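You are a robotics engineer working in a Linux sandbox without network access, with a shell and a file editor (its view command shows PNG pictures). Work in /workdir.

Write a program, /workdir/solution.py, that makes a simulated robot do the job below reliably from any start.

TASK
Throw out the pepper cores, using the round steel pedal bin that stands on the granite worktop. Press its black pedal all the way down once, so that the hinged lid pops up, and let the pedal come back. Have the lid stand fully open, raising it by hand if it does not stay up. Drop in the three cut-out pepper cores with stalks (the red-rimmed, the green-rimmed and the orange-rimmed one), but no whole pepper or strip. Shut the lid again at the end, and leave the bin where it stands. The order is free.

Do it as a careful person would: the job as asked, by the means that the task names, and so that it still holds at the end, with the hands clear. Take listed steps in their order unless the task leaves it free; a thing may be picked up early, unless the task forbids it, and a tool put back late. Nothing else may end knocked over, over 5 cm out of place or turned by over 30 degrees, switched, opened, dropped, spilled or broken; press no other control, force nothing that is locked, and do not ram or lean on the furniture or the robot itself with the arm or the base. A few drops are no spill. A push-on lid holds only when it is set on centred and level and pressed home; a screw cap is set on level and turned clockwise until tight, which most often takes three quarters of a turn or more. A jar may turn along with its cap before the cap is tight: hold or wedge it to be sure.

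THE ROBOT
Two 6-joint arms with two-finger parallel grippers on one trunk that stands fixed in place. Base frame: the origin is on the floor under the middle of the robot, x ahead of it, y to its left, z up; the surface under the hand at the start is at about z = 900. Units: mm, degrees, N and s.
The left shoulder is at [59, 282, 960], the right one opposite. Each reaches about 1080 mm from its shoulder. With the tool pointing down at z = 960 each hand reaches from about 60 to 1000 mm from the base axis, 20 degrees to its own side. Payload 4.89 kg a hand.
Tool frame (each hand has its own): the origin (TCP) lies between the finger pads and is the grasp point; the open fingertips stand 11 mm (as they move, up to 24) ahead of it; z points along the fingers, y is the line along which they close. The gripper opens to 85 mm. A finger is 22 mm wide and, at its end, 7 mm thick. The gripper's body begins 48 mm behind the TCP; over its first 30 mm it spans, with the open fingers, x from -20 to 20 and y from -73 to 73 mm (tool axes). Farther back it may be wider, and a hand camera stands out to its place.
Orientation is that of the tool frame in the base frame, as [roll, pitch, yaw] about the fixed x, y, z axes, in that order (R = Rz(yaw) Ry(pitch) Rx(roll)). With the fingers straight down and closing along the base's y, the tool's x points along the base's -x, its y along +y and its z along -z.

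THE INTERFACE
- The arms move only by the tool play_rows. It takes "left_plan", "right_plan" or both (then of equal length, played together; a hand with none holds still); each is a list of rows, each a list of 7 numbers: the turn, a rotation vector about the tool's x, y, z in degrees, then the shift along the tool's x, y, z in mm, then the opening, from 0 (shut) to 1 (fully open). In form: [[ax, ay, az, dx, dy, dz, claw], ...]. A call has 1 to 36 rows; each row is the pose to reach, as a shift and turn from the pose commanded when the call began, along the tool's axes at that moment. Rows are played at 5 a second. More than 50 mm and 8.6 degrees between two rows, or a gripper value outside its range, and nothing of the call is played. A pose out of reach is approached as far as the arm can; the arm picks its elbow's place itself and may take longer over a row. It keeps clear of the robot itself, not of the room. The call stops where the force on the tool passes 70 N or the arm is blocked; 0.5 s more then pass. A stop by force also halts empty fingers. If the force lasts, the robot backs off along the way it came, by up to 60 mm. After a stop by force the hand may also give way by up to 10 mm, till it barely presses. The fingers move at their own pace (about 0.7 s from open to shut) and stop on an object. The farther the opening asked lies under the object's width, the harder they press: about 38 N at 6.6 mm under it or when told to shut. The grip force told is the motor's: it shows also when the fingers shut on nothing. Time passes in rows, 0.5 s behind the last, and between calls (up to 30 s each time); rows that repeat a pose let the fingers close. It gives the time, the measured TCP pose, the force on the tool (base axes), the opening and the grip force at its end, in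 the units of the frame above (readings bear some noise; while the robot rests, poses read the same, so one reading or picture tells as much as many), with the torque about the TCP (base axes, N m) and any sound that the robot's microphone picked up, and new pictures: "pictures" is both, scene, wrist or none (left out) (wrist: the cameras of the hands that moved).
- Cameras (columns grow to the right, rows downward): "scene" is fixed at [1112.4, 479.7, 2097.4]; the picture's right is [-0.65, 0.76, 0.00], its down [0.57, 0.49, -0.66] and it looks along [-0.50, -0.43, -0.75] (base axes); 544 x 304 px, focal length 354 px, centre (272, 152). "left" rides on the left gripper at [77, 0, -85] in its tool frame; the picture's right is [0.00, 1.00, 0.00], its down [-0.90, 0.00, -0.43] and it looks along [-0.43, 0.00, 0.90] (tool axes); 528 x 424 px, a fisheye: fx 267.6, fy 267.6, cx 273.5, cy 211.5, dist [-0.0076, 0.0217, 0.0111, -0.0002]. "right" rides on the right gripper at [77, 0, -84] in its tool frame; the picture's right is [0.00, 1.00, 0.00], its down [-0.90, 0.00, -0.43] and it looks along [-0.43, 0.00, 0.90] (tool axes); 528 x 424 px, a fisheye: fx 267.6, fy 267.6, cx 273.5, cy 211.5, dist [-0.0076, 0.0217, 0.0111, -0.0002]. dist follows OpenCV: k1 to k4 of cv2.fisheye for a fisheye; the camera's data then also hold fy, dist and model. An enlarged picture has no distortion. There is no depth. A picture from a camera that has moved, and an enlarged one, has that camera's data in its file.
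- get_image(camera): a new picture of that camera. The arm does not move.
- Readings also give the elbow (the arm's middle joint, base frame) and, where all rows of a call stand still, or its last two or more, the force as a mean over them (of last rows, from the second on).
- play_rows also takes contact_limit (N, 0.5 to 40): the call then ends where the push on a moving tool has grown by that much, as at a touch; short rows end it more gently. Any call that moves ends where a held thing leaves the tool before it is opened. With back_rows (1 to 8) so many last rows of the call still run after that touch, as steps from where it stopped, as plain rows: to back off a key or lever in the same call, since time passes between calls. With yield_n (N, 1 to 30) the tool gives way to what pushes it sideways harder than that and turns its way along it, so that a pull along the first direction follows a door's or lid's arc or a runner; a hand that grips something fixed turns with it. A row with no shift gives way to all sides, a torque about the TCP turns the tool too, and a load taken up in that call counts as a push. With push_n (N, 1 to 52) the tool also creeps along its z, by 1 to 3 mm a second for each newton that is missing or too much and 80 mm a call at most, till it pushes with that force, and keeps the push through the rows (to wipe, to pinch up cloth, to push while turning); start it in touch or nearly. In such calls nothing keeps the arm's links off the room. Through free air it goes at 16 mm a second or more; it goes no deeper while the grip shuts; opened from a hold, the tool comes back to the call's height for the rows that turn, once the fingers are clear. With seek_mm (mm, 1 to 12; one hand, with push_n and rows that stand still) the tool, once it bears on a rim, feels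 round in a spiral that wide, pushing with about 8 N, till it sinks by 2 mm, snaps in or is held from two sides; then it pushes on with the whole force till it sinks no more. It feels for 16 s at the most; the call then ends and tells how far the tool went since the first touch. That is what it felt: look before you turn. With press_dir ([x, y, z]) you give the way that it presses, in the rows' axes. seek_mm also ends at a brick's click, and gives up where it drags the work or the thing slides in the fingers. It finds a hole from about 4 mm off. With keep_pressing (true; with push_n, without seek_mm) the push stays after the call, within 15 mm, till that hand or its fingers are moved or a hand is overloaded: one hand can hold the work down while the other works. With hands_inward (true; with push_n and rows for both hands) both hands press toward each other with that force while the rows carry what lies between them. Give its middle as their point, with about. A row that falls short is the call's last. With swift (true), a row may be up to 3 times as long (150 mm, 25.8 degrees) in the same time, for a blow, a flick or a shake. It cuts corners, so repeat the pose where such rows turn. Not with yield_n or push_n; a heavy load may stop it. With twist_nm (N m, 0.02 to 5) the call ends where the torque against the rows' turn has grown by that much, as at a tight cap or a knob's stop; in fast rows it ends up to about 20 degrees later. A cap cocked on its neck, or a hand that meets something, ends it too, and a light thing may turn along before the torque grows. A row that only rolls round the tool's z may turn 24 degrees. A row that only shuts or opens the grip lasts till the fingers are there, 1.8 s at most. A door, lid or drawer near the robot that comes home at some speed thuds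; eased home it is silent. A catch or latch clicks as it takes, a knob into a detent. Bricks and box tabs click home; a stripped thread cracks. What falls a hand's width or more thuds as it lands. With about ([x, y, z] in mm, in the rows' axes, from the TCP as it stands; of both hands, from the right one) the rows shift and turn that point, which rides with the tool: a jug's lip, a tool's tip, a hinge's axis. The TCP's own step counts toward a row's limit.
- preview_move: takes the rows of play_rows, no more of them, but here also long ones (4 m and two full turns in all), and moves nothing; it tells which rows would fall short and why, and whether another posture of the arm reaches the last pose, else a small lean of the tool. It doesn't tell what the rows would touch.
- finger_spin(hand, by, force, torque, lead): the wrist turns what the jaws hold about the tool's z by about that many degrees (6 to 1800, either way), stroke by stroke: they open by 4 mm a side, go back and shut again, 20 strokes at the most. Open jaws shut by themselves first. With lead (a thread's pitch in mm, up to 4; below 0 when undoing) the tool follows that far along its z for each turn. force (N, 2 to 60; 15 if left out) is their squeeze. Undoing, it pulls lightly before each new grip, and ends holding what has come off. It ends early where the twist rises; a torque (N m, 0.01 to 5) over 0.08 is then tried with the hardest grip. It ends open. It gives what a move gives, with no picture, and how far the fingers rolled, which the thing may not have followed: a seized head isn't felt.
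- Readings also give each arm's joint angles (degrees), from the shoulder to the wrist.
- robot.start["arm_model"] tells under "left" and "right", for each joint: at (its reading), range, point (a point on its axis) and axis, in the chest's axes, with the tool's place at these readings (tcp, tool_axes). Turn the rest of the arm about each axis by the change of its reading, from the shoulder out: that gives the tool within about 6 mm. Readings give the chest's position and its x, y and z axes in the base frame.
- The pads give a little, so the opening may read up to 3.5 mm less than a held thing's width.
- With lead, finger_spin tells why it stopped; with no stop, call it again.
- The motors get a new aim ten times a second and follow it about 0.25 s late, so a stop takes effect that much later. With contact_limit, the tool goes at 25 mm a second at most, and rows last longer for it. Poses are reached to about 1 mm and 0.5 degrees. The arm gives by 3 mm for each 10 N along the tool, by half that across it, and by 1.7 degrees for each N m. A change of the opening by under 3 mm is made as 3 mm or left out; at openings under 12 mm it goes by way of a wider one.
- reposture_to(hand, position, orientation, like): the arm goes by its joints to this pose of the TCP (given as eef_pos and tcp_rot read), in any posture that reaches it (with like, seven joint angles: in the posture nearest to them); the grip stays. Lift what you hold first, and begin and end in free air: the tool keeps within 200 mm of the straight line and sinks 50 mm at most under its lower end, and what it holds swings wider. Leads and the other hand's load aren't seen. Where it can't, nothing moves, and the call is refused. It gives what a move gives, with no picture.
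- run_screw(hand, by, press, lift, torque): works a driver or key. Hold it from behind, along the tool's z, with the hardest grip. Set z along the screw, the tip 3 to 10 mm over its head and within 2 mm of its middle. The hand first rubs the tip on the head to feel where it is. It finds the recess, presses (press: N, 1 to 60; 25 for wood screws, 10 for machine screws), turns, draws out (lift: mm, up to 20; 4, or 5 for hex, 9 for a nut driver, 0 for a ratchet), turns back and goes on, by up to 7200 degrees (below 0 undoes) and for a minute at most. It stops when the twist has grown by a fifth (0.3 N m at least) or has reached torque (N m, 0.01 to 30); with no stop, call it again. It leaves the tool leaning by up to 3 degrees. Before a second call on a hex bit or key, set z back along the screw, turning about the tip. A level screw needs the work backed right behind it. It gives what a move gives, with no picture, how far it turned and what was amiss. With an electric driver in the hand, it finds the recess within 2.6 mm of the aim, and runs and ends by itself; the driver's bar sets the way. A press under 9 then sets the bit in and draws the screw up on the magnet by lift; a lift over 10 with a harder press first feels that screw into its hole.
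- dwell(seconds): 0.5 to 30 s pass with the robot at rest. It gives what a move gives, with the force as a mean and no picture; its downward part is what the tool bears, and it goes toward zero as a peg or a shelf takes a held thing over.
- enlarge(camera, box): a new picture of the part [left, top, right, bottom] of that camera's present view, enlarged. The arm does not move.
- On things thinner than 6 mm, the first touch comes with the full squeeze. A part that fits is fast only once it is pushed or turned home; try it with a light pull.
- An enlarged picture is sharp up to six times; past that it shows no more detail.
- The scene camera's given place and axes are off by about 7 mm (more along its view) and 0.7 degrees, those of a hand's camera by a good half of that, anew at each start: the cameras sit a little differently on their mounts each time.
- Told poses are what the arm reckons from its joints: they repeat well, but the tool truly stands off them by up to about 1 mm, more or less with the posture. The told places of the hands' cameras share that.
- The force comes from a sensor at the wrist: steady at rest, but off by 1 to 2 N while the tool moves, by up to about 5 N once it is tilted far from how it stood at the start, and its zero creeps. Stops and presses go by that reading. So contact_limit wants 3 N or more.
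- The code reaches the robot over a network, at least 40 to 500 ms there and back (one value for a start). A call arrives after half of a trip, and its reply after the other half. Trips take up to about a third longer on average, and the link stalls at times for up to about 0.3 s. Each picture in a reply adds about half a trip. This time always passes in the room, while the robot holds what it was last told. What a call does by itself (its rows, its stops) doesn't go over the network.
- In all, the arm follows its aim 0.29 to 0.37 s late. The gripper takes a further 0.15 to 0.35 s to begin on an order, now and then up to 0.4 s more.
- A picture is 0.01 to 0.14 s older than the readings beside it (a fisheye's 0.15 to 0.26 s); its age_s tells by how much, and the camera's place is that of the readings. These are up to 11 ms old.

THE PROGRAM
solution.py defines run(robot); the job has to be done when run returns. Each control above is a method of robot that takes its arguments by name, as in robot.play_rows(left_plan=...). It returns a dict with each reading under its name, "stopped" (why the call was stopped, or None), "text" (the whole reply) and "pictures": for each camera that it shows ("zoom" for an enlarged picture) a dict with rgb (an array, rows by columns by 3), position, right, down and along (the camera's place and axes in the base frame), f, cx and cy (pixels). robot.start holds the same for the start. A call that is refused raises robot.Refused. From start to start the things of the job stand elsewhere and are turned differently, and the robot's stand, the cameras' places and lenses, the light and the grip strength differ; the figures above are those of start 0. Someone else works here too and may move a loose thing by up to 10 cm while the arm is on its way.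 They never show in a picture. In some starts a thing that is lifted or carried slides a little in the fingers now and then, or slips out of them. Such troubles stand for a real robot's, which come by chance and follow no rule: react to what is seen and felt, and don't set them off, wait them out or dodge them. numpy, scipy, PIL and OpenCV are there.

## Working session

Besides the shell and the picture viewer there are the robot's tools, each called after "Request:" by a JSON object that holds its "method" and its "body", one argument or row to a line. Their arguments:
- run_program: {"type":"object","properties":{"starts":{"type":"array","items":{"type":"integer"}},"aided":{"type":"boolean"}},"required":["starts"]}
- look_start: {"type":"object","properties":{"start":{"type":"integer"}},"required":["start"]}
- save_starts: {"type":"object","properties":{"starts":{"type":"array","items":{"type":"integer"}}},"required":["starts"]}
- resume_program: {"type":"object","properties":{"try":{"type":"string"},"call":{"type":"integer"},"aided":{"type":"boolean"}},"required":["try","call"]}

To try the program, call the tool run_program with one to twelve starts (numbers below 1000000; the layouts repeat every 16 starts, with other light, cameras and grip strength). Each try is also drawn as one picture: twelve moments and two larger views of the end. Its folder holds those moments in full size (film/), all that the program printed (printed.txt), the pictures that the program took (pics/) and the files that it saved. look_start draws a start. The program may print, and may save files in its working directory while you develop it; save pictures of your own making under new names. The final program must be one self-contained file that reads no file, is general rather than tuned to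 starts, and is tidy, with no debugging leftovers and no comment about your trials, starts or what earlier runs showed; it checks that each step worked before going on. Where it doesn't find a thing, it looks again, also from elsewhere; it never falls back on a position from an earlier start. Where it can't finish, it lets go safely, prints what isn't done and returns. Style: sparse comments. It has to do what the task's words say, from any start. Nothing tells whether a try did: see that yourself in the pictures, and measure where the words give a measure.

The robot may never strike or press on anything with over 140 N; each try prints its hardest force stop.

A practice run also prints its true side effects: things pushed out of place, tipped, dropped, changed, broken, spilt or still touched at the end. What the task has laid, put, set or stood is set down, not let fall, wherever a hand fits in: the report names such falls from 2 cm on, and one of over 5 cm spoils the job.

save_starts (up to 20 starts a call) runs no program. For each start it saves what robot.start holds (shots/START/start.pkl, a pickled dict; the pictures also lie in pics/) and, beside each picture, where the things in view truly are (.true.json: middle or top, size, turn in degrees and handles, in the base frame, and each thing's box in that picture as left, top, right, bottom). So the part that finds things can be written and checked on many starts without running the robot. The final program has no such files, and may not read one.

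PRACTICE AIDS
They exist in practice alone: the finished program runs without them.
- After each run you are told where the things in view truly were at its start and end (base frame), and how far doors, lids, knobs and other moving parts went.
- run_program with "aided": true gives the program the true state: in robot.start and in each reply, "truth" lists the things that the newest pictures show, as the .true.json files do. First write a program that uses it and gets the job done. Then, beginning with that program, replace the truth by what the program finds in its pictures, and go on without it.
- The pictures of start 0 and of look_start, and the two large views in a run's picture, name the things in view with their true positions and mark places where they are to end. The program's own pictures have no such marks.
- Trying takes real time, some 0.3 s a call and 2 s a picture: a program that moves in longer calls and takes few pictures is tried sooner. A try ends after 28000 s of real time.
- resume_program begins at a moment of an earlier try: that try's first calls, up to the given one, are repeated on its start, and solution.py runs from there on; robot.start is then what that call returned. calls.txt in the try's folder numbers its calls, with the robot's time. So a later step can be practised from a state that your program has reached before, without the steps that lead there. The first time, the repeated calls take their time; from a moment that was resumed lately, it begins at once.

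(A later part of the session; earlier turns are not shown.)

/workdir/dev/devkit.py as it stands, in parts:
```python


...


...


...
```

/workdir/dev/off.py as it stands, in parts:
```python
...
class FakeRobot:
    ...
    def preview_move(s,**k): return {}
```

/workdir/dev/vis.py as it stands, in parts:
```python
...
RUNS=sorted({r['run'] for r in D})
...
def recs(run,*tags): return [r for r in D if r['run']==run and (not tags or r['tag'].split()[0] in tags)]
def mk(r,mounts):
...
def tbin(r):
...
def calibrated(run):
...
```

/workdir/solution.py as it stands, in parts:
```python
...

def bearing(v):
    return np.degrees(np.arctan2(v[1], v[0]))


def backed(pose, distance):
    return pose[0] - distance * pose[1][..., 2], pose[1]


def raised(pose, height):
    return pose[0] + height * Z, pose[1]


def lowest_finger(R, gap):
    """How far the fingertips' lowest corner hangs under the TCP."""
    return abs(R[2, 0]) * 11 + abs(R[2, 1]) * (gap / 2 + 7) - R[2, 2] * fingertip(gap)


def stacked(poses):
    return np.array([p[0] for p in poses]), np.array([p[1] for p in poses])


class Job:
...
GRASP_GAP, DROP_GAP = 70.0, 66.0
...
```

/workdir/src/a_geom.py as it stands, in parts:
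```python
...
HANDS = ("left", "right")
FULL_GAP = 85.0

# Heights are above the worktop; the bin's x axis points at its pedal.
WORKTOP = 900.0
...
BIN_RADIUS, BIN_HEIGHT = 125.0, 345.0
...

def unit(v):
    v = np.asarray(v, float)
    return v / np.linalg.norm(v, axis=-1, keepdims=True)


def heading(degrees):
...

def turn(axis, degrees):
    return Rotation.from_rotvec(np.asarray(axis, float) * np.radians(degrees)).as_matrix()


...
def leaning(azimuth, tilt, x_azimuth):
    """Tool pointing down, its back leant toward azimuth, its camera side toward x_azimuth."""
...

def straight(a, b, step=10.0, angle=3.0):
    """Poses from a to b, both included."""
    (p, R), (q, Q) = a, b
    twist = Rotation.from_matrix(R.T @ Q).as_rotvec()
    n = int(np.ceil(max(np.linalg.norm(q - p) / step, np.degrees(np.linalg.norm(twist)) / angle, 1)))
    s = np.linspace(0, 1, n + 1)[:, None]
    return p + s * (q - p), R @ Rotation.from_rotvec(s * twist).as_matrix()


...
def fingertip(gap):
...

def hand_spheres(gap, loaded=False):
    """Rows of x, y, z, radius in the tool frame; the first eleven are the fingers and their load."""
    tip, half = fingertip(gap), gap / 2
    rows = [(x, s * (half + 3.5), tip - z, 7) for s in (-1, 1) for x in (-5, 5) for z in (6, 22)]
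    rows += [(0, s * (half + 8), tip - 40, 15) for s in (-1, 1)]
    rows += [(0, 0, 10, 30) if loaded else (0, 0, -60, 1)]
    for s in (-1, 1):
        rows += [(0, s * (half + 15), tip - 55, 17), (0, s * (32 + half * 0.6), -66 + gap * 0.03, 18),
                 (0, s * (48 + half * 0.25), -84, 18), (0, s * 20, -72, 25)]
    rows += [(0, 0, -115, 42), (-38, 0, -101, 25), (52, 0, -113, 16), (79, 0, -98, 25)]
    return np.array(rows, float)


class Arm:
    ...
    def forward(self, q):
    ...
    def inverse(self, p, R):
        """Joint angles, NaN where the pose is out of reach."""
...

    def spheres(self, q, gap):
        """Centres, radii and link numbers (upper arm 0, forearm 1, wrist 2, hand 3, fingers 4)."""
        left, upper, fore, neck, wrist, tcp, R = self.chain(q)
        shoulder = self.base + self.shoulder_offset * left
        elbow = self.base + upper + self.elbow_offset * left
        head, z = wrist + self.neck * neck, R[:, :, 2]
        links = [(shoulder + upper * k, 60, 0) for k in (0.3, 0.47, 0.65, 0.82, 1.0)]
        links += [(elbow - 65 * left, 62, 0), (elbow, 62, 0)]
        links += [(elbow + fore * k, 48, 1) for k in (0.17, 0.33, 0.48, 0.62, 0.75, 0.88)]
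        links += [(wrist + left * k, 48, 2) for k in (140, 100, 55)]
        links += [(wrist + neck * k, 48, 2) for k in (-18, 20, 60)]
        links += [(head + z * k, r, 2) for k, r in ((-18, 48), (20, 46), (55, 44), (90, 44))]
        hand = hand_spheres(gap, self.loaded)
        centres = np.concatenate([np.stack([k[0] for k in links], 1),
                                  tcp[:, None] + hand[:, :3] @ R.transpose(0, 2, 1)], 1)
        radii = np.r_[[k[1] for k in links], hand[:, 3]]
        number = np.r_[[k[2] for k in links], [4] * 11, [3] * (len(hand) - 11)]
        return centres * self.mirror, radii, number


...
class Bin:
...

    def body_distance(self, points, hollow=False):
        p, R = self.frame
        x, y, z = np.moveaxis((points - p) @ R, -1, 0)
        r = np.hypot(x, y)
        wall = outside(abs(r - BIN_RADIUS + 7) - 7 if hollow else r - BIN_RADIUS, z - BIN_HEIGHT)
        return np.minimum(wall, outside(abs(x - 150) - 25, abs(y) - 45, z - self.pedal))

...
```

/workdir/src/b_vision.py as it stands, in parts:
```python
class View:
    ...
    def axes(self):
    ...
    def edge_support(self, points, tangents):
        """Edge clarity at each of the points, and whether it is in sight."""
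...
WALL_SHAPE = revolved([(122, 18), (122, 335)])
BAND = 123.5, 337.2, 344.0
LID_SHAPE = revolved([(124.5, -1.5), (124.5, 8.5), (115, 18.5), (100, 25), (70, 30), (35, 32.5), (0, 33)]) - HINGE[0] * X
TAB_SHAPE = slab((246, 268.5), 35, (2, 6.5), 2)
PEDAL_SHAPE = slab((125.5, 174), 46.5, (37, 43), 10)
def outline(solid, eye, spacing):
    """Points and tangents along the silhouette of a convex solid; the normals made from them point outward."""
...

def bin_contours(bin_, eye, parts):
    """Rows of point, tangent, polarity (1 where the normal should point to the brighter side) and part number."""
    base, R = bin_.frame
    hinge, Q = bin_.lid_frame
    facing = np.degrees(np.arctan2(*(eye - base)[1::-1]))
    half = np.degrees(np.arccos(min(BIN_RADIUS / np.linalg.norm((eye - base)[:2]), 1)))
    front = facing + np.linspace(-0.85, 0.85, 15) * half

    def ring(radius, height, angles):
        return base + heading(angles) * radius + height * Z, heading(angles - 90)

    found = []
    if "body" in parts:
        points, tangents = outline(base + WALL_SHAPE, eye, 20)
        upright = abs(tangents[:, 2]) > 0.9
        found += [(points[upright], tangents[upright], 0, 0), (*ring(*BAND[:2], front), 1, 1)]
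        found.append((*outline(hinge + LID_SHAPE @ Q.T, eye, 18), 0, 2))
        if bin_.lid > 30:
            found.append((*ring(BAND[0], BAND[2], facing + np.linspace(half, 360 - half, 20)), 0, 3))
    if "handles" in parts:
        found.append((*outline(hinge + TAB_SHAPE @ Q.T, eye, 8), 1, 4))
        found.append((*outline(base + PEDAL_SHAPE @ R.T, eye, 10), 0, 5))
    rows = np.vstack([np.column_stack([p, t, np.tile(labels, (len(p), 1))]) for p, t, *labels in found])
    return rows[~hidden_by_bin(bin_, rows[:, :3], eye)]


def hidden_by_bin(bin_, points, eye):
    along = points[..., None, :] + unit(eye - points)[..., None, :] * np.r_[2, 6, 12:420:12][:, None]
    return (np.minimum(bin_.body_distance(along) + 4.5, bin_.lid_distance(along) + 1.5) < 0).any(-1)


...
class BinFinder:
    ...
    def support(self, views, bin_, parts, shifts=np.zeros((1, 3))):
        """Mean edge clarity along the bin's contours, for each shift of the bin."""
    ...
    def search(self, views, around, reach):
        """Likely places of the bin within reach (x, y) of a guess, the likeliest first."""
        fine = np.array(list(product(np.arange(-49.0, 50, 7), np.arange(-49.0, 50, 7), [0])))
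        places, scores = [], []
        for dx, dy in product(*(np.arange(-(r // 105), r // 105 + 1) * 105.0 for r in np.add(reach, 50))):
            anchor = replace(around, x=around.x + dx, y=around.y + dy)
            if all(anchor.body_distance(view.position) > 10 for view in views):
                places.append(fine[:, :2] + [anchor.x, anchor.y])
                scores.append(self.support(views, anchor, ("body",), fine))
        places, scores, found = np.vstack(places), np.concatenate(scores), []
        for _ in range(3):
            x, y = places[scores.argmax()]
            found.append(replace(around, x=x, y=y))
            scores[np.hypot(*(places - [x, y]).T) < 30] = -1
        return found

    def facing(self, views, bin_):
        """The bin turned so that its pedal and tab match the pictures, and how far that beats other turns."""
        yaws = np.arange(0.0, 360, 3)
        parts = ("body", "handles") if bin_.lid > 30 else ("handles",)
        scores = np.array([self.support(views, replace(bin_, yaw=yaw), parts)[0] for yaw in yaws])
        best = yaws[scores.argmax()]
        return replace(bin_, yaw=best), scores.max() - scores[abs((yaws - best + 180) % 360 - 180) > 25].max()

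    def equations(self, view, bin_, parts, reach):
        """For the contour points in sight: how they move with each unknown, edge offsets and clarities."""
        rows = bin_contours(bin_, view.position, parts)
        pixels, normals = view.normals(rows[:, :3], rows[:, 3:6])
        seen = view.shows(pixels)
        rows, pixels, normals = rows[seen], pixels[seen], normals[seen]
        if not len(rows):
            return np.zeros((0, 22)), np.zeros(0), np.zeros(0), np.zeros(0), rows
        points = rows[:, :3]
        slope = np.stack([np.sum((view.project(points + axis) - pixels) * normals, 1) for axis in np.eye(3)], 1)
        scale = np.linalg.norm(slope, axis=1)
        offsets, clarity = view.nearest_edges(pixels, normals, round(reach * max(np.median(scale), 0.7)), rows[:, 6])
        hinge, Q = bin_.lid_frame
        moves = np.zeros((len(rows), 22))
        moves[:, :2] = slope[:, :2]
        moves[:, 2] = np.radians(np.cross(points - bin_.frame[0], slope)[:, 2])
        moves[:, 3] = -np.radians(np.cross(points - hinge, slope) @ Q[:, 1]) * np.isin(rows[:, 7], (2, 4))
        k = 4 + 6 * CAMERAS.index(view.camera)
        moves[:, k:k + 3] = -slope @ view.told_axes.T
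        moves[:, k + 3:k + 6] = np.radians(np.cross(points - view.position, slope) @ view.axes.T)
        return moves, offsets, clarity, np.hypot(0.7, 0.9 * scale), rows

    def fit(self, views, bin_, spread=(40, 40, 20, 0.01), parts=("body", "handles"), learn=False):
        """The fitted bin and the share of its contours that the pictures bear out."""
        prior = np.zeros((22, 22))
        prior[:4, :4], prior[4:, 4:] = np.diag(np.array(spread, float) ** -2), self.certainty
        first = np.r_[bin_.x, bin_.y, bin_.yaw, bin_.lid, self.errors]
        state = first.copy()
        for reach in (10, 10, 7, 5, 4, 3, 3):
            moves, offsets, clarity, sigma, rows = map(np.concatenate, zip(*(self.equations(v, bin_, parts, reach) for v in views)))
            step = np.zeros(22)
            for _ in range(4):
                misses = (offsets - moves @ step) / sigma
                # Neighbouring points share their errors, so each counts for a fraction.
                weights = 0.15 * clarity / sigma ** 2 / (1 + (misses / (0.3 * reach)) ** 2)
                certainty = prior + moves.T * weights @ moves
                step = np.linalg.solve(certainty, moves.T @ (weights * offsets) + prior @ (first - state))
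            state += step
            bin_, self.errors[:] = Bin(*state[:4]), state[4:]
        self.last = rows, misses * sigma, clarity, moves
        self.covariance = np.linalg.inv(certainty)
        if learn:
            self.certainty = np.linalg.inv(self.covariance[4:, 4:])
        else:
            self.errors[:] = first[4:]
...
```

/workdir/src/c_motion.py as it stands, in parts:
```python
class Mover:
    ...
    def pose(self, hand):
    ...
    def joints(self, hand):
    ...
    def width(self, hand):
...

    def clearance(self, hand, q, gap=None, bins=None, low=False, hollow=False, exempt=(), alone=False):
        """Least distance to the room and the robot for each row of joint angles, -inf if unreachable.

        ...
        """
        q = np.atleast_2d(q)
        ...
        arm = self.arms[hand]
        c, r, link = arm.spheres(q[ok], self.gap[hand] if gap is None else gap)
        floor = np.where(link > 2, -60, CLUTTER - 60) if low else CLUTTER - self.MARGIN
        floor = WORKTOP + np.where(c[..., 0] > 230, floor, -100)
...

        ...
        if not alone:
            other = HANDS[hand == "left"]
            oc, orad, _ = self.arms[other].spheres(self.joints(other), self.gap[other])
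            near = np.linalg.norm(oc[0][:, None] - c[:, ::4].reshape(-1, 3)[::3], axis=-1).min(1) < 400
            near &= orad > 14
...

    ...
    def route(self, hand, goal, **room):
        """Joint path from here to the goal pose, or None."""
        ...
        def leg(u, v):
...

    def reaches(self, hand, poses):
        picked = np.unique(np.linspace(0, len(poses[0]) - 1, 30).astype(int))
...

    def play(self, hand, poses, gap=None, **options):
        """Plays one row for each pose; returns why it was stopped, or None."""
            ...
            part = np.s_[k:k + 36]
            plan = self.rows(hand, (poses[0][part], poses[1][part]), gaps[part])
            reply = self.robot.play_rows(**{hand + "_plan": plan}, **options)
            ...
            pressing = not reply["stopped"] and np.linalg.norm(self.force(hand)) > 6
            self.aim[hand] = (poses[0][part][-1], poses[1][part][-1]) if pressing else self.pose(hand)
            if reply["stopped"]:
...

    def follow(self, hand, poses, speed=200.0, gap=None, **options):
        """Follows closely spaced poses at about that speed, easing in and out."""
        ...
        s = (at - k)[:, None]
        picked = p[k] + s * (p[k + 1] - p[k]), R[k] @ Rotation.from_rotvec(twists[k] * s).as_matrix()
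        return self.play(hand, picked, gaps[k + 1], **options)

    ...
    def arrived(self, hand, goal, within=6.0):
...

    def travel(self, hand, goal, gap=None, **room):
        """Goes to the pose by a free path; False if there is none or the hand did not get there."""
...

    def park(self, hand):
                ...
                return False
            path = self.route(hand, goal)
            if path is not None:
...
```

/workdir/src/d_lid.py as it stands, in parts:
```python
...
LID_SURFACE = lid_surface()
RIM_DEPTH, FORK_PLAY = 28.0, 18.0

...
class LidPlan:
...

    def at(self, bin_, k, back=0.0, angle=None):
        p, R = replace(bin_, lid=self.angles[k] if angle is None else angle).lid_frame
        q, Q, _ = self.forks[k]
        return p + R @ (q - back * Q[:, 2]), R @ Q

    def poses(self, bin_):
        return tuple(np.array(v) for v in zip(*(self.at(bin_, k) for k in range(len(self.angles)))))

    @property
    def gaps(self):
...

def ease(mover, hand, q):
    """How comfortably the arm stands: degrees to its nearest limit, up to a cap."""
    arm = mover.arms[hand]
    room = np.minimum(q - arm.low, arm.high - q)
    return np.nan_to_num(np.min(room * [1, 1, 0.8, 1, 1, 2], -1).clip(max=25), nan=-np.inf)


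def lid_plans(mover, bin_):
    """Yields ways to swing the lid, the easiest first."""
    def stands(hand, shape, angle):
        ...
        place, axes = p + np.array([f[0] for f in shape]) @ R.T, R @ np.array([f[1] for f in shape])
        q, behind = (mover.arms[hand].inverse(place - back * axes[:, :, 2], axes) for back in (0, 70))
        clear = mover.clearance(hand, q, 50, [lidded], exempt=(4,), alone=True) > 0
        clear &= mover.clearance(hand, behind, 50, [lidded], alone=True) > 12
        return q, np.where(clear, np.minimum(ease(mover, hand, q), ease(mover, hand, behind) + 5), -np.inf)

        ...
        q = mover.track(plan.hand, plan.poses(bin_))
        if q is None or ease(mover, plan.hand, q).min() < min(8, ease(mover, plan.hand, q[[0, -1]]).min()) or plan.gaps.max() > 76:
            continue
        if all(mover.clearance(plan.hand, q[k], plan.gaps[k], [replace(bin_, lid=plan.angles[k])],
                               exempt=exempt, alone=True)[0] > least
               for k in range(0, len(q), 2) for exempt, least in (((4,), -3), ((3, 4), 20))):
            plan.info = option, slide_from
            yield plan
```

View /workdir/start0/pics/000_scene.png

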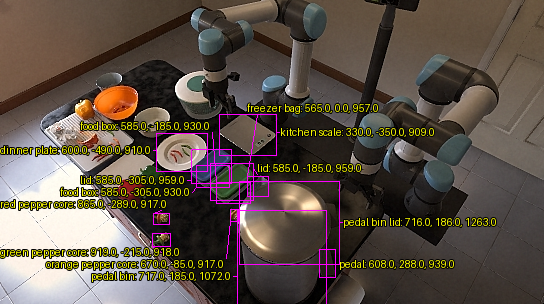

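```bash
cd /workdir && grep -h " shut " runs/01[4-7]*/printed.txt | awk '{print $3,$4,$5}' | sort -k1,1n -k3,3n | tr '\n' ';'; echo; grep -h " pedal " runs/01[4-7]*/printed.txt | cut -d' ' -f3- | tr '\n' ';'
cat > /tmp/g.py <<'E'
exec(open('/workdir/dev/vis.py').read())
import collections
S=collections.defaultdict(list)
for run in RUNS:
    F=calibrated(run)
    for r in recs(run,'pedal','open','shut','end','pick','drop'):
        if r['tag']=='pedal' and r['cam']=='scene': continue
        v=mk(r,F.mounts); b=tbin(r)
        f,q=F.fit([v],b,(8,8,4,4))
        w,qw=F.fit([v],replace(b,x=b.x+20,y=b.y-15),(8,8,4,4))
        o,qo=F.fit([v],replace(b,lid=94-b.lid),(8,8,4,4))
        S[r['tag'].split()[0],r['cam']=='scene',b.lid].append((q,np.hypot(f.x-b.x,f.y-b.y),abs(f.yaw-b.yaw),f.lid-b.lid,qw,np.hypot(w.x-b.x-20,w.y-b.y+15),qo))
np.set_printoptions(precision=2)
for k,v in S.items():
    v=np.array(v); print(k,len(v),'\n  min',v.min(0),'\n  med',np.median(v,0),'\n  max',v.max(0))
E
python3 /tmp/g.py
```

```text
33 39.2 11.8;33 38.8 15.1;36 40.1 7.1;36 39.5 7.3;36 39.7 7.4;36 39.7 7.6;36 39.1 7.8;36 39.7 7.9;36 40.0 7.9;36 40.0 8.0;36 40.1 8.0;36 39.5 8.1;36 40.0 8.4;36 39.7 8.5;36 39.6 8.6;36 40.0 8.7;36 40.0 8.7;36 40.0 8.8;36 39.6 8.9;36 39.6 9.3;36 39.7 9.3;36 40.0 9.3;36 39.6 9.5;36 39.1 9.9;36 39.6 10.1;36 39.1 10.2;36 39.1 10.3;36 39.5 10.3;36 40.0 10.3;36 39.9 10.7;36 39.6 10.9;36 39.6 10.9;36 39.6 10.9;36 39.6 11.1;36 39.1 11.2;36 39.6 11.2;36 39.1 11.5;36 39.1 12.1;36 39.7 12.3;36 39.1 12.4;36 39.5 12.4;36 39.7 12.4;36 39.1 12.6;36 39.7 12.8;36 40.8 13.1;36 40.8 13.7;36 39.6 14.8;36 39.5 15.9;
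left 35.0 29 12.1 True;right 35.0 30 12.5 True;left 38.0 30 16.5 True;right 35.0 30 12.6 True;left 35.0 29 17.4 True;right 38.0 30 23.4 True;right 38.0 30 18.7 True;left 35.0 30 10.5 True;left 35.0 30 13.2 True;left 35.0 29 11.5 True;right 35.0 30 12.2 True;right 35.0 30 13.1 True;left 38.0 30 14.8 True;left 38.0 29 15.3 True;left 38.0 30 12.7 True;left 38.0 30 23.4 True;('pedal', False, 0.0) 18 
  min [0.51 0.4  0.02 0.   0.19 1.58 0.51] 
  med [0.63 1.15 0.15 0.   0.31 8.72 0.63] 
  max [ 0.71  3.21  0.5   0.    0.68 23.76  0.71]
('open', False, 0.0) 18 
  min [ 0.56  0.5   0.03 -0.43  0.22  4.05  0.34] 
  med [ 0.72  2.2   0.46 -0.04  0.48  8.43  0.5 ] 
  max [ 0.76  5.34  1.48  0.32  0.75 24.85  0.7 ]
('open', False, 94.0) 18 
  min [ 0.43  0.19  0.02 -1.12  0.1   3.46  0.14] 
  med [ 0.6   1.78  0.3  -0.21  0.33 12.45  0.34] 
  max [ 0.69  5.69  1.16  0.18  0.63 21.84  0.57]
('pick', False, 94.0) 162 
  min [0. 0. 0. 0. 0. 0. 0.] 
  med [0.21 0.79 0.01 0.   0.05 0.95 0.21] 
  max [ 0.81  8.76  2.22  0.    0.67 21.64  0.81]
('drop', False, 94.0) 54 
  min [ 0.    0.    0.   -0.61  0.    0.    0.  ] 
  med [0.58 1.98 0.4  0.   0.33 5.59 0.44] 
  max [ 0.77  4.42  1.44  1.22  0.61 19.69  0.6 ]
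('shut', False, 94.0) 18 
  min [ 0.51  0.16  0.05 -0.78  0.13  2.81  0.26] 
  med [ 0.6   1.62  0.28 -0.09  0.39 11.7   0.39] 
  max [ 0.72  6.43  1.28  0.32  0.73 20.83  0.46]
('end', True, 0.0) 18 
  min [ 0.58  0.29  0.04 -0.35  0.54 15.32  0.37] 
  med [ 0.67  1.53  0.51  0.34  0.64 20.66  0.45] 
  max [ 0.74  2.83  1.68  1.58  0.74 23.43  0.58]
('open', True, 94.0) 16 
  min [ 0.53  0.49  0.   -1.76  0.33 10.05  0.34] 
  med [ 0.66  1.59  0.39 -0.23  0.6  19.22  0.58] 
  max [ 0.76  5.31  0.9   0.6   0.71 22.57  0.67]
```

```bash
cd /workdir && cat > /tmp/g.py <<'E'
exec(open('/workdir/dev/vis.py').read())
import collections
S=collections.defaultdict(list)
A=np.arange(0.,99,2)
def ev(views,b):
    t=0;n=0
    for v in views:
        rows=bin_contours(b,v.position,('body','handles')); rows=rows[np.isin(rows[:,7],(2,3,4))]
        c,s=v.edge_support(rows[:,:3],rows[:,3:6]); t+=(c*s).sum(); n+=s.sum()
    return t,n
for run in RUNS:
    F=calibrated(run)
    sets=[[r] for r in recs(run,'pedal','open','shut','end')]
    o=recs(run,'open'); 
    if o[-1]['cam']=='scene': sets.append(o[-2:])
    sets.append([r for r in recs(run,'survey') if r['cam']=='scene']+o[:1])
    sets+= [recs(run,'bin'),recs(run,'binopen')]
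    for rs in sets:
        if not rs: continue
        r=rs[0]; V=[mk(r,F.mounts) for r in rs]; b=tbin(r)
        E=np.array([ev(V,replace(b,lid=a)) for a in A])
        res=[]
        for sc in (E[:,0]/(E[:,1]+25),E[:,0]-.3*E[:,1],E[:,0]-.45*E[:,1]):
            res+=[A[sc.argmax()], (sc.max()-sc[abs(A-A[sc.argmax()])>20].max())]
        S[r['tag'].split()[0],tuple(x['cam']=='scene' for x in rs),b.lid].append(res)
np.set_printoptions(precision=2)
for k,v in S.items():
    v=np.array(v); print(k,len(v),'\n  min',v.min(0),'\n  max',v.max(0))
E
python3 /tmp/g.py
```

```text
('pedal', (False,), 0.0) 18 
  min [0. 0. 0. 0. 0. 0.] 
  max [50.    0.01  0.    0.    0.    0.  ]
('pedal', (True,), 94.0) 18 
  min [66.    0.07 66.    7.8  66.    7.05] 
  max [70.    0.27 72.   23.26 72.   24.72]
('open', (False,), 0.0) 18 
  min [0.   0.   0.   0.27 0.   0.54] 
  max [88.    0.28 88.   17.19 88.   19.32]
('open', (False,), 94.0) 18 
  min [94.    0.11 94.    8.12 94.    8.12] 
  max [94.    0.32 94.   25.6  94.   25.26]
('shut', (False,), 94.0) 18 
  min [94.    0.11 94.    8.63 94.    8.78] 
  max [94.    0.35 94.   29.18 94.   26.07]
('end', (True,), 0.0) 18 
  min [0.   0.1  0.   4.77 0.   7.47] 
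  max [ 2.    0.31  2.   26.94  2.   28.14]
('survey', (True, False), 0.0) 18 
  min [ 0.    0.16  0.   16.97  0.   17.57] 
  max [ 0.    0.34  0.   43.56  0.   45.81]
('bin', (False, False, False), 0.0) 17 
  min [ 0.    0.43  0.   79.44  0.   75.21] 
  max [  0.     0.55   0.   102.85   0.   103.23]
('binopen', (False, False), 94.0) 10 
  min [92.    0.1  92.   16.25 92.   14.75] 
  max [98.    0.32 98.   59.33 98.   57.23]
('binopen', (False, False, False), 94.0) 7 
  min [94.    0.23 94.   59.39 94.   55.49] 
  max [96.    0.31 96.   86.73 96.   79.04]
('open', (True,), 94.0) 16 
  min [92.    0.06 92.    5.75 92.    5.3 ] 
  max [94.    0.25 94.   26.9  94.   24.5 ]
('open', (False, True), 94.0) 16 
  min [94.    0.14 94.   21.64 94.   20.59] 
  max [94.    0.32 94.   54.72 94.   50.22]
('bin', (False, False), 0.0) 1 
  min [ 0.    0.39  0.   50.15  0.   47.9 ] 
  max [ 0.    0.39  0.   50.15  0.   47.9 ]
```

```bash
cd /workdir && cp -r src /tmp/src_backup && python3 - <<'E'
import re
p='src/b_vision.py'; s=open(p).read()
old=s[s.index('def bin_contours'):s.index('def hidden_by_bin')]
new='''WALL, RING, LID, RIM, TAB, PEDAL = range(6)
BODY, WHOLE = (WALL, RING, LID, RIM), tuple(range(6))


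def bin_contours(bin_, eye, parts):
    """Rows of point, tangent, polarity (1 where the normal should point to the brighter side) and part."""
    base, R = bin_.frame
    hinge, Q = bin_.lid_frame
    facing = bearing(eye - base)
    half = np.degrees(np.arccos(min(BIN_RADIUS / np.linalg.norm((eye - base)[:2]), 1)))

    def ring(radius, height, angles):
        return base + heading(angles) * radius + height * Z, heading(angles - 90)

    def sides():
        points, tangents = outline(base + WALL_SHAPE, eye, 20)
        upright = abs(tangents[:, 2]) > 0.9
        return points[upright], tangents[upright]

    contours = {
        WALL: sides,
        RING: lambda: ring(*BAND[:2], facing + np.linspace(-0.85, 0.85, 15) * half),
        LID: lambda: outline(hinge + LID_SHAPE @ Q.T, eye, 18),
        RIM: lambda: ring(BAND[0], BAND[2], facing + np.linspace(half, 360 - half, 20 if bin_.lid > 30 else 0)),
        TAB: lambda: outline(hinge + TAB_SHAPE @ Q.T, eye, 8),
        PEDAL: lambda: outline(base + PEDAL_SHAPE @ R.T, eye, 10)}
    found = [(*contours[part](), (part in (RING, TAB), part)) for part in parts]
    rows = np.vstack([np.column_stack([p, t, np.tile(labels, (len(p), 1))]) for p, t, labels in found])
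    return rows[~hidden_by_bin(bin_, rows[:, :3], eye)]


'''
s=s.replace(old,new)
s=s.replace('self.support(views, anchor, ("body",), fine)','self.support(views, anchor, BODY, fine)')
old=s[s.index('    def facing'):s.index('    def equations')]
new='''    def turned(self, views, bin_):
        """The bin turned so that its pedal, tab and raised lid match the pictures."""
        parts = (LID, TAB, PEDAL) if bin_.lid > 30 else (TAB, PEDAL)
        return max((replace(bin_, yaw=yaw) for yaw in np.arange(0.0, 360, 3)),
                   key=lambda guess: self.support(views, guess, parts)[0])

    def lidded(self, views, bin_):
        """The bin with its lid at the angle that the pictures show."""
        return max((replace(bin_, lid=angle) for angle in np.arange(0.0, 99, 2)),
                   key=lambda guess: self.support(views, guess, (LID, RIM, TAB))[0])

'''
s=s.replace(old,new)
s=s.replace('np.zeros(0), np.zeros(0), np.zeros(0), rows\n','np.zeros(0), np.zeros(0), np.zeros(0)\n')
s=s.replace('np.isin(rows[:, 7], (2, 4))','np.isin(rows[:, 7], (LID, TAB))')
s=s.replace('np.hypot(0.7, 0.9 * scale), rows\n','np.hypot(0.7, 0.9 * scale)\n')
s=s.replace('parts=("body", "handles"), learn=False','parts=WHOLE, learn=False')
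s=s.replace('''            moves, offsets, clarity, sigma, rows = map(np.concatenate, zip(*(self.equations(v, bin_, parts, reach) for v in views)))
''','''            equations = [self.equations(view, bin_, parts, reach) for view in views]
            moves, offsets, clarity, sigma = map(np.concatenate, zip(*equations))
''')
s=s.replace('''        self.last = rows, misses * sigma, clarity, moves
        self.covariance = np.linalg.inv(certainty)
        if learn:
            self.certainty = np.linalg.inv(self.covariance[4:, 4:])
''','''        if learn:
            self.certainty = np.linalg.inv(np.linalg.inv(certainty)[4:, 4:])
''')
open(p,'w').write(s)

p='src/a_geom.py'; s=open(p).read()
s=s.replace('''def turn(axis''','''def bearing(v):
    return np.degrees(np.arctan2(v[1], v[0]))


def angle_between(a, b):
    return abs((a - b + 180) % 360 - 180)


def turn(axis''')
s=s.replace('''def straight(a, b''','''def backed(pose, distance):
    return pose[0] - distance * pose[1][..., 2], pose[1]


def raised(pose, height):
    return pose[0] + height * Z, pose[1]


def stacked(poses):
    return np.array([p[0] for p in poses]), np.array([p[1] for p in poses])


def picked(poses, index):
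    return poses[0][index], poses[1][index]


def straight(a, b''')
s=s.replace('''def hand_spheres''','''def lowest_finger(R, gap):
    """How far the fingertips' lowest corner hangs under the TCP."""
    return abs(R[2, 0]) * 11 + abs(R[2, 1]) * (gap / 2 + 7) - R[2, 2] * fingertip(gap)


def hand_spheres''')
s=s.replace('''    def body_distance(self''','''    def stands_like(self, other, within):
        return np.hypot(self.x - other.x, self.y - other.y) < within and angle_between(self.yaw, other.yaw) < within / 2

    def body_distance(self''')
s=s.replace('''    def spheres(self, q, gap):''','''    def ease(self, q):
        """How comfortably the arm stands: degrees to its nearest limit, up to a cap."""
        room = np.minimum(q - self.low, self.high - q)
        return np.nan_to_num(np.min(room * [1, 1, 0.8, 1, 1, 2], -1).clip(max=25), nan=-np.inf)

    def spheres(self, q, gap):''')
s=s.replace('''FULL_GAP = 85.0
''','''FULL_GAP, GRASP_GAP, DROP_GAP = 85.0, 70.0, 66.0
''')
s=s.replace('''def unit(v):''','''def other(hand):
    return HANDS[hand == "left"]


def nearest_hands(point):
    return HANDS if point[1] > 0 else HANDS[::-1]


def unit(v):''')
s=s.replace('''    def stands_like(self, other, within):
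        return np.hypot(self.x - other.x, self.y - other.y) < within and angle_between(self.yaw, other.yaw) < within / 2
''','''    def stands_like(self, bin_, within):
        return np.hypot(self.x - bin_.x, self.y - bin_.y) < within and angle_between(self.yaw, bin_.yaw) < within / 2
''')
s=s.replace('''    def ease(self, q):''','''    def bearing_from(self, point):
        """The way from the point toward the plane in which the arm works."""
        return bearing((self.base - 130 * Y) * self.mirror - point)

    def ease(self, q):''')
open(p,'w').write(s)

p='src/d_lid.py'; s=open(p).read()
old=s[s.index('def ease('):s.index('def lid_plans')]
s=s.replace(old,'')
s=s.replace('''        q, behind = (mover.arms[hand].inverse(place - back * axes[:, :, 2], axes) for back in (0, 70))
''','''        arm = mover.arms[hand]
        q, behind = (arm.inverse(*backed((place, axes), back)) for back in (0, FORK_STANDOFF))
''')
s=s.replace('np.minimum(ease(mover, hand, q), ease(mover, hand, behind) + 5)','np.minimum(arm.ease(q), arm.ease(behind) + 5)')
s=s.replace('''        if q is None or ease(mover, plan.hand, q).min() < min(8, ease(mover, plan.hand, q[[0, -1]]).min()) or plan.gaps.max() > 76:
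            continue
''','''        if q is None or plan.gaps.max() > 76:
            continue
        ease = mover.arms[plan.hand].ease(q)
        if ease.min() < min(8, ease[0], ease[-1]):
            continue
''')
s=s.replace('''            plan.info = option, slide_from
''','')
s=s.replace('RIM_DEPTH, FORK_PLAY = 28.0, 18.0','RIM_DEPTH, FORK_PLAY, FORK_STANDOFF = 28.0, 18.0, 70.0')
s=s.replace('''        return tuple(np.array(v) for v in zip(*(self.at(bin_, k) for k in range(len(self.angles)))))
''','''        return stacked([self.at(bin_, k) for k in range(len(self.angles))])
''')
s=s.replace('''    def at(self, bin_, k, back=0.0, angle=None):
        p, R = replace(bin_, lid=self.angles[k] if angle is None else angle).lid_frame
        q, Q, _ = self.forks[k]
        return p + R @ (q - back * Q[:, 2]), R @ Q
''','''    def at(self, bin_, k, angle=None):
        p, R = replace(bin_, lid=self.angles[k] if angle is None else angle).lid_frame
        q, Q, _ = self.forks[k]
        return p + R @ q, R @ Q
''')
open(p,'w').write(s)

p='src/c_motion.py'; s=open(p).read()
s=s.replace('''            other = HANDS[hand == "left"]
            oc, orad, _ = self.arms[other].spheres(self.joints(other), self.gap[other])
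''','''            oc, orad, _ = self.spheres(other(hand))
''')
s=s.replace('''    def clearance(self''','''    def heard(self, sound):
        return sound in self.state["text"]

    def spheres(self, hand):
        return self.arms[hand].spheres(self.joints(hand), self.width(hand))

    def clearance(self''')
old=s[s.index('    def reaches'):s.index('    def play(')]
new='''    def reaches(self, hand, *legs):
        """Whether the robot itself finds that the arm can follow the legs, one after the other."""
        sampled = [picked(leg, np.unique(np.linspace(0, len(leg[0]) - 1, 36 // len(legs)).astype(int))) for leg in legs]
        poses = tuple(map(np.concatenate, zip(*sampled)))
        plan = self.rows(hand, poses, np.full(len(poses[0]), self.gap[hand]))
        try:
            return hand + " hand would fall short" not in self.robot.preview_move(**{hand + "_plan": plan})
        except self.robot.Refused:
            return False

'''
s=s.replace(old,new)
s=s.replace("plan = self.rows(hand, (poses[0][part], poses[1][part]), gaps[part])","plan = self.rows(hand, picked(poses, part), gaps[part])")
s=s.replace("(poses[0][part][-1], poses[1][part][-1]) if pressing","picked(picked(poses, part), -1) if pressing")
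s=s.replace('''        picked = p[k] + s * (p[k + 1] - p[k]), R[k] @ Rotation.from_rotvec(twists[k] * s).as_matrix()
        return self.play(hand, picked, gaps[k + 1], **options)''','''        paced = p[k] + s * (p[k + 1] - p[k]), R[k] @ Rotation.from_rotvec(twists[k] * s).as_matrix()
        return self.play(hand, paced, gaps[k + 1], **options)''')
old=s[s.index('    def travel'):]
new='''    def plan(self, hand, goal, onward=(), gap=None, **room):
        """Poses along a free path to the goal, from where the arm can also follow the onward legs; or None."""
        widest = max(self.width(hand), gap or 0)
        path = self.route(hand, goal, gap=widest, **room)
        if path is None and self.park(other(hand)):
            path = self.route(hand, goal, gap=widest, **room)
        if path is None:
            return None
        poses = self.arms[hand].forward(path)
        return poses if self.reaches(hand, poses, *onward) else None

    def travel(self, hand, goal, onward=(), gap=None, **room):
        """Goes to the pose by a free path; False if there is none or the hand did not get there."""
        poses = self.plan(hand, goal, onward, gap, **room)
        return poses is not None and self.follow(hand, poses, gap=gap) is None and self.arrived(hand, goal, 12)

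    def park(self, hand):
        """Draws the arm back to its own side, high up; False if it did not move."""
        side = self.arms[hand].side
        for x, y in ((340, 520), (260, 620), (340, 300)):
            goal = np.array([x, side * y, WORKTOP + 480]), leaning(180 + side * 20, 20, 180 + side * 20)
            if self.arrived(hand, goal, 30):
                return False
            path = self.route(hand, goal, gap=self.width(hand))
            if path is not None and self.reaches(hand, self.arms[hand].forward(path)):
                return self.follow(hand, self.arms[hand].forward(path)) is None
        return False
'''
s=s.replace(old,new)
s=s.replace("self.gap[hand] if gap is None else gap)\n        floor","self.width(hand) if gap is None else gap)\n        floor")
s=s.replace("path = self.route(hand, goal, gap=self.width(hand))","path = self.route(hand, goal)")
open(p,'w').write(s)
E
grep -n "Refused" -r runs/*/solution.py | head -3; cat runs/018_start30/printed.txt | head -30; cat runs/018_start30/calls.txt | tail -5
```

```text
['stopped', 'text', 'right hand would fall short', 'pictures']
right hand would fall short: row 10, 11 (row 10: the arm would meet the robot's body; short by 39.0 mm and 11.0 degrees; no clear posture reaches the last pose from here; it does with the tool turned by [13.0, 7.0, 0.0] degrees about the base axes)
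[[ 45.   7.  69.  24. 134.  64.]
 [ 50.  11.  68.  18. 139.  69.]
 [ 55.  16.  66.  12. 143.  74.]
 [ 60.  20.  65.   6. 148.  79.]]
every row is in reach
None out of reach, approached as far as the arm can: row 14 (row 14: the arm would meet the robot's body; short by 25.0 mm and 7.0 degrees)
right joints allow a turn about the tool's z of: [0.0, 0.0]
chest position: [0.1, -0.0, 959.9]
chest axes: [[1.0, 0.0, 0.0], [0.0, 1.0, 0.0001], [0.0, -0.0001, 1.0]] [49.6, 11.2, 0.0, 67.7, 18.2, 138.6, 68.3]
[]
[71.49657227] [71.49657227]
100 199.6 s get_image
101 204.3 s play_rows
102 204.4 s preview_move
103 204.6 s preview_move
104 208.1 s play_rows
```

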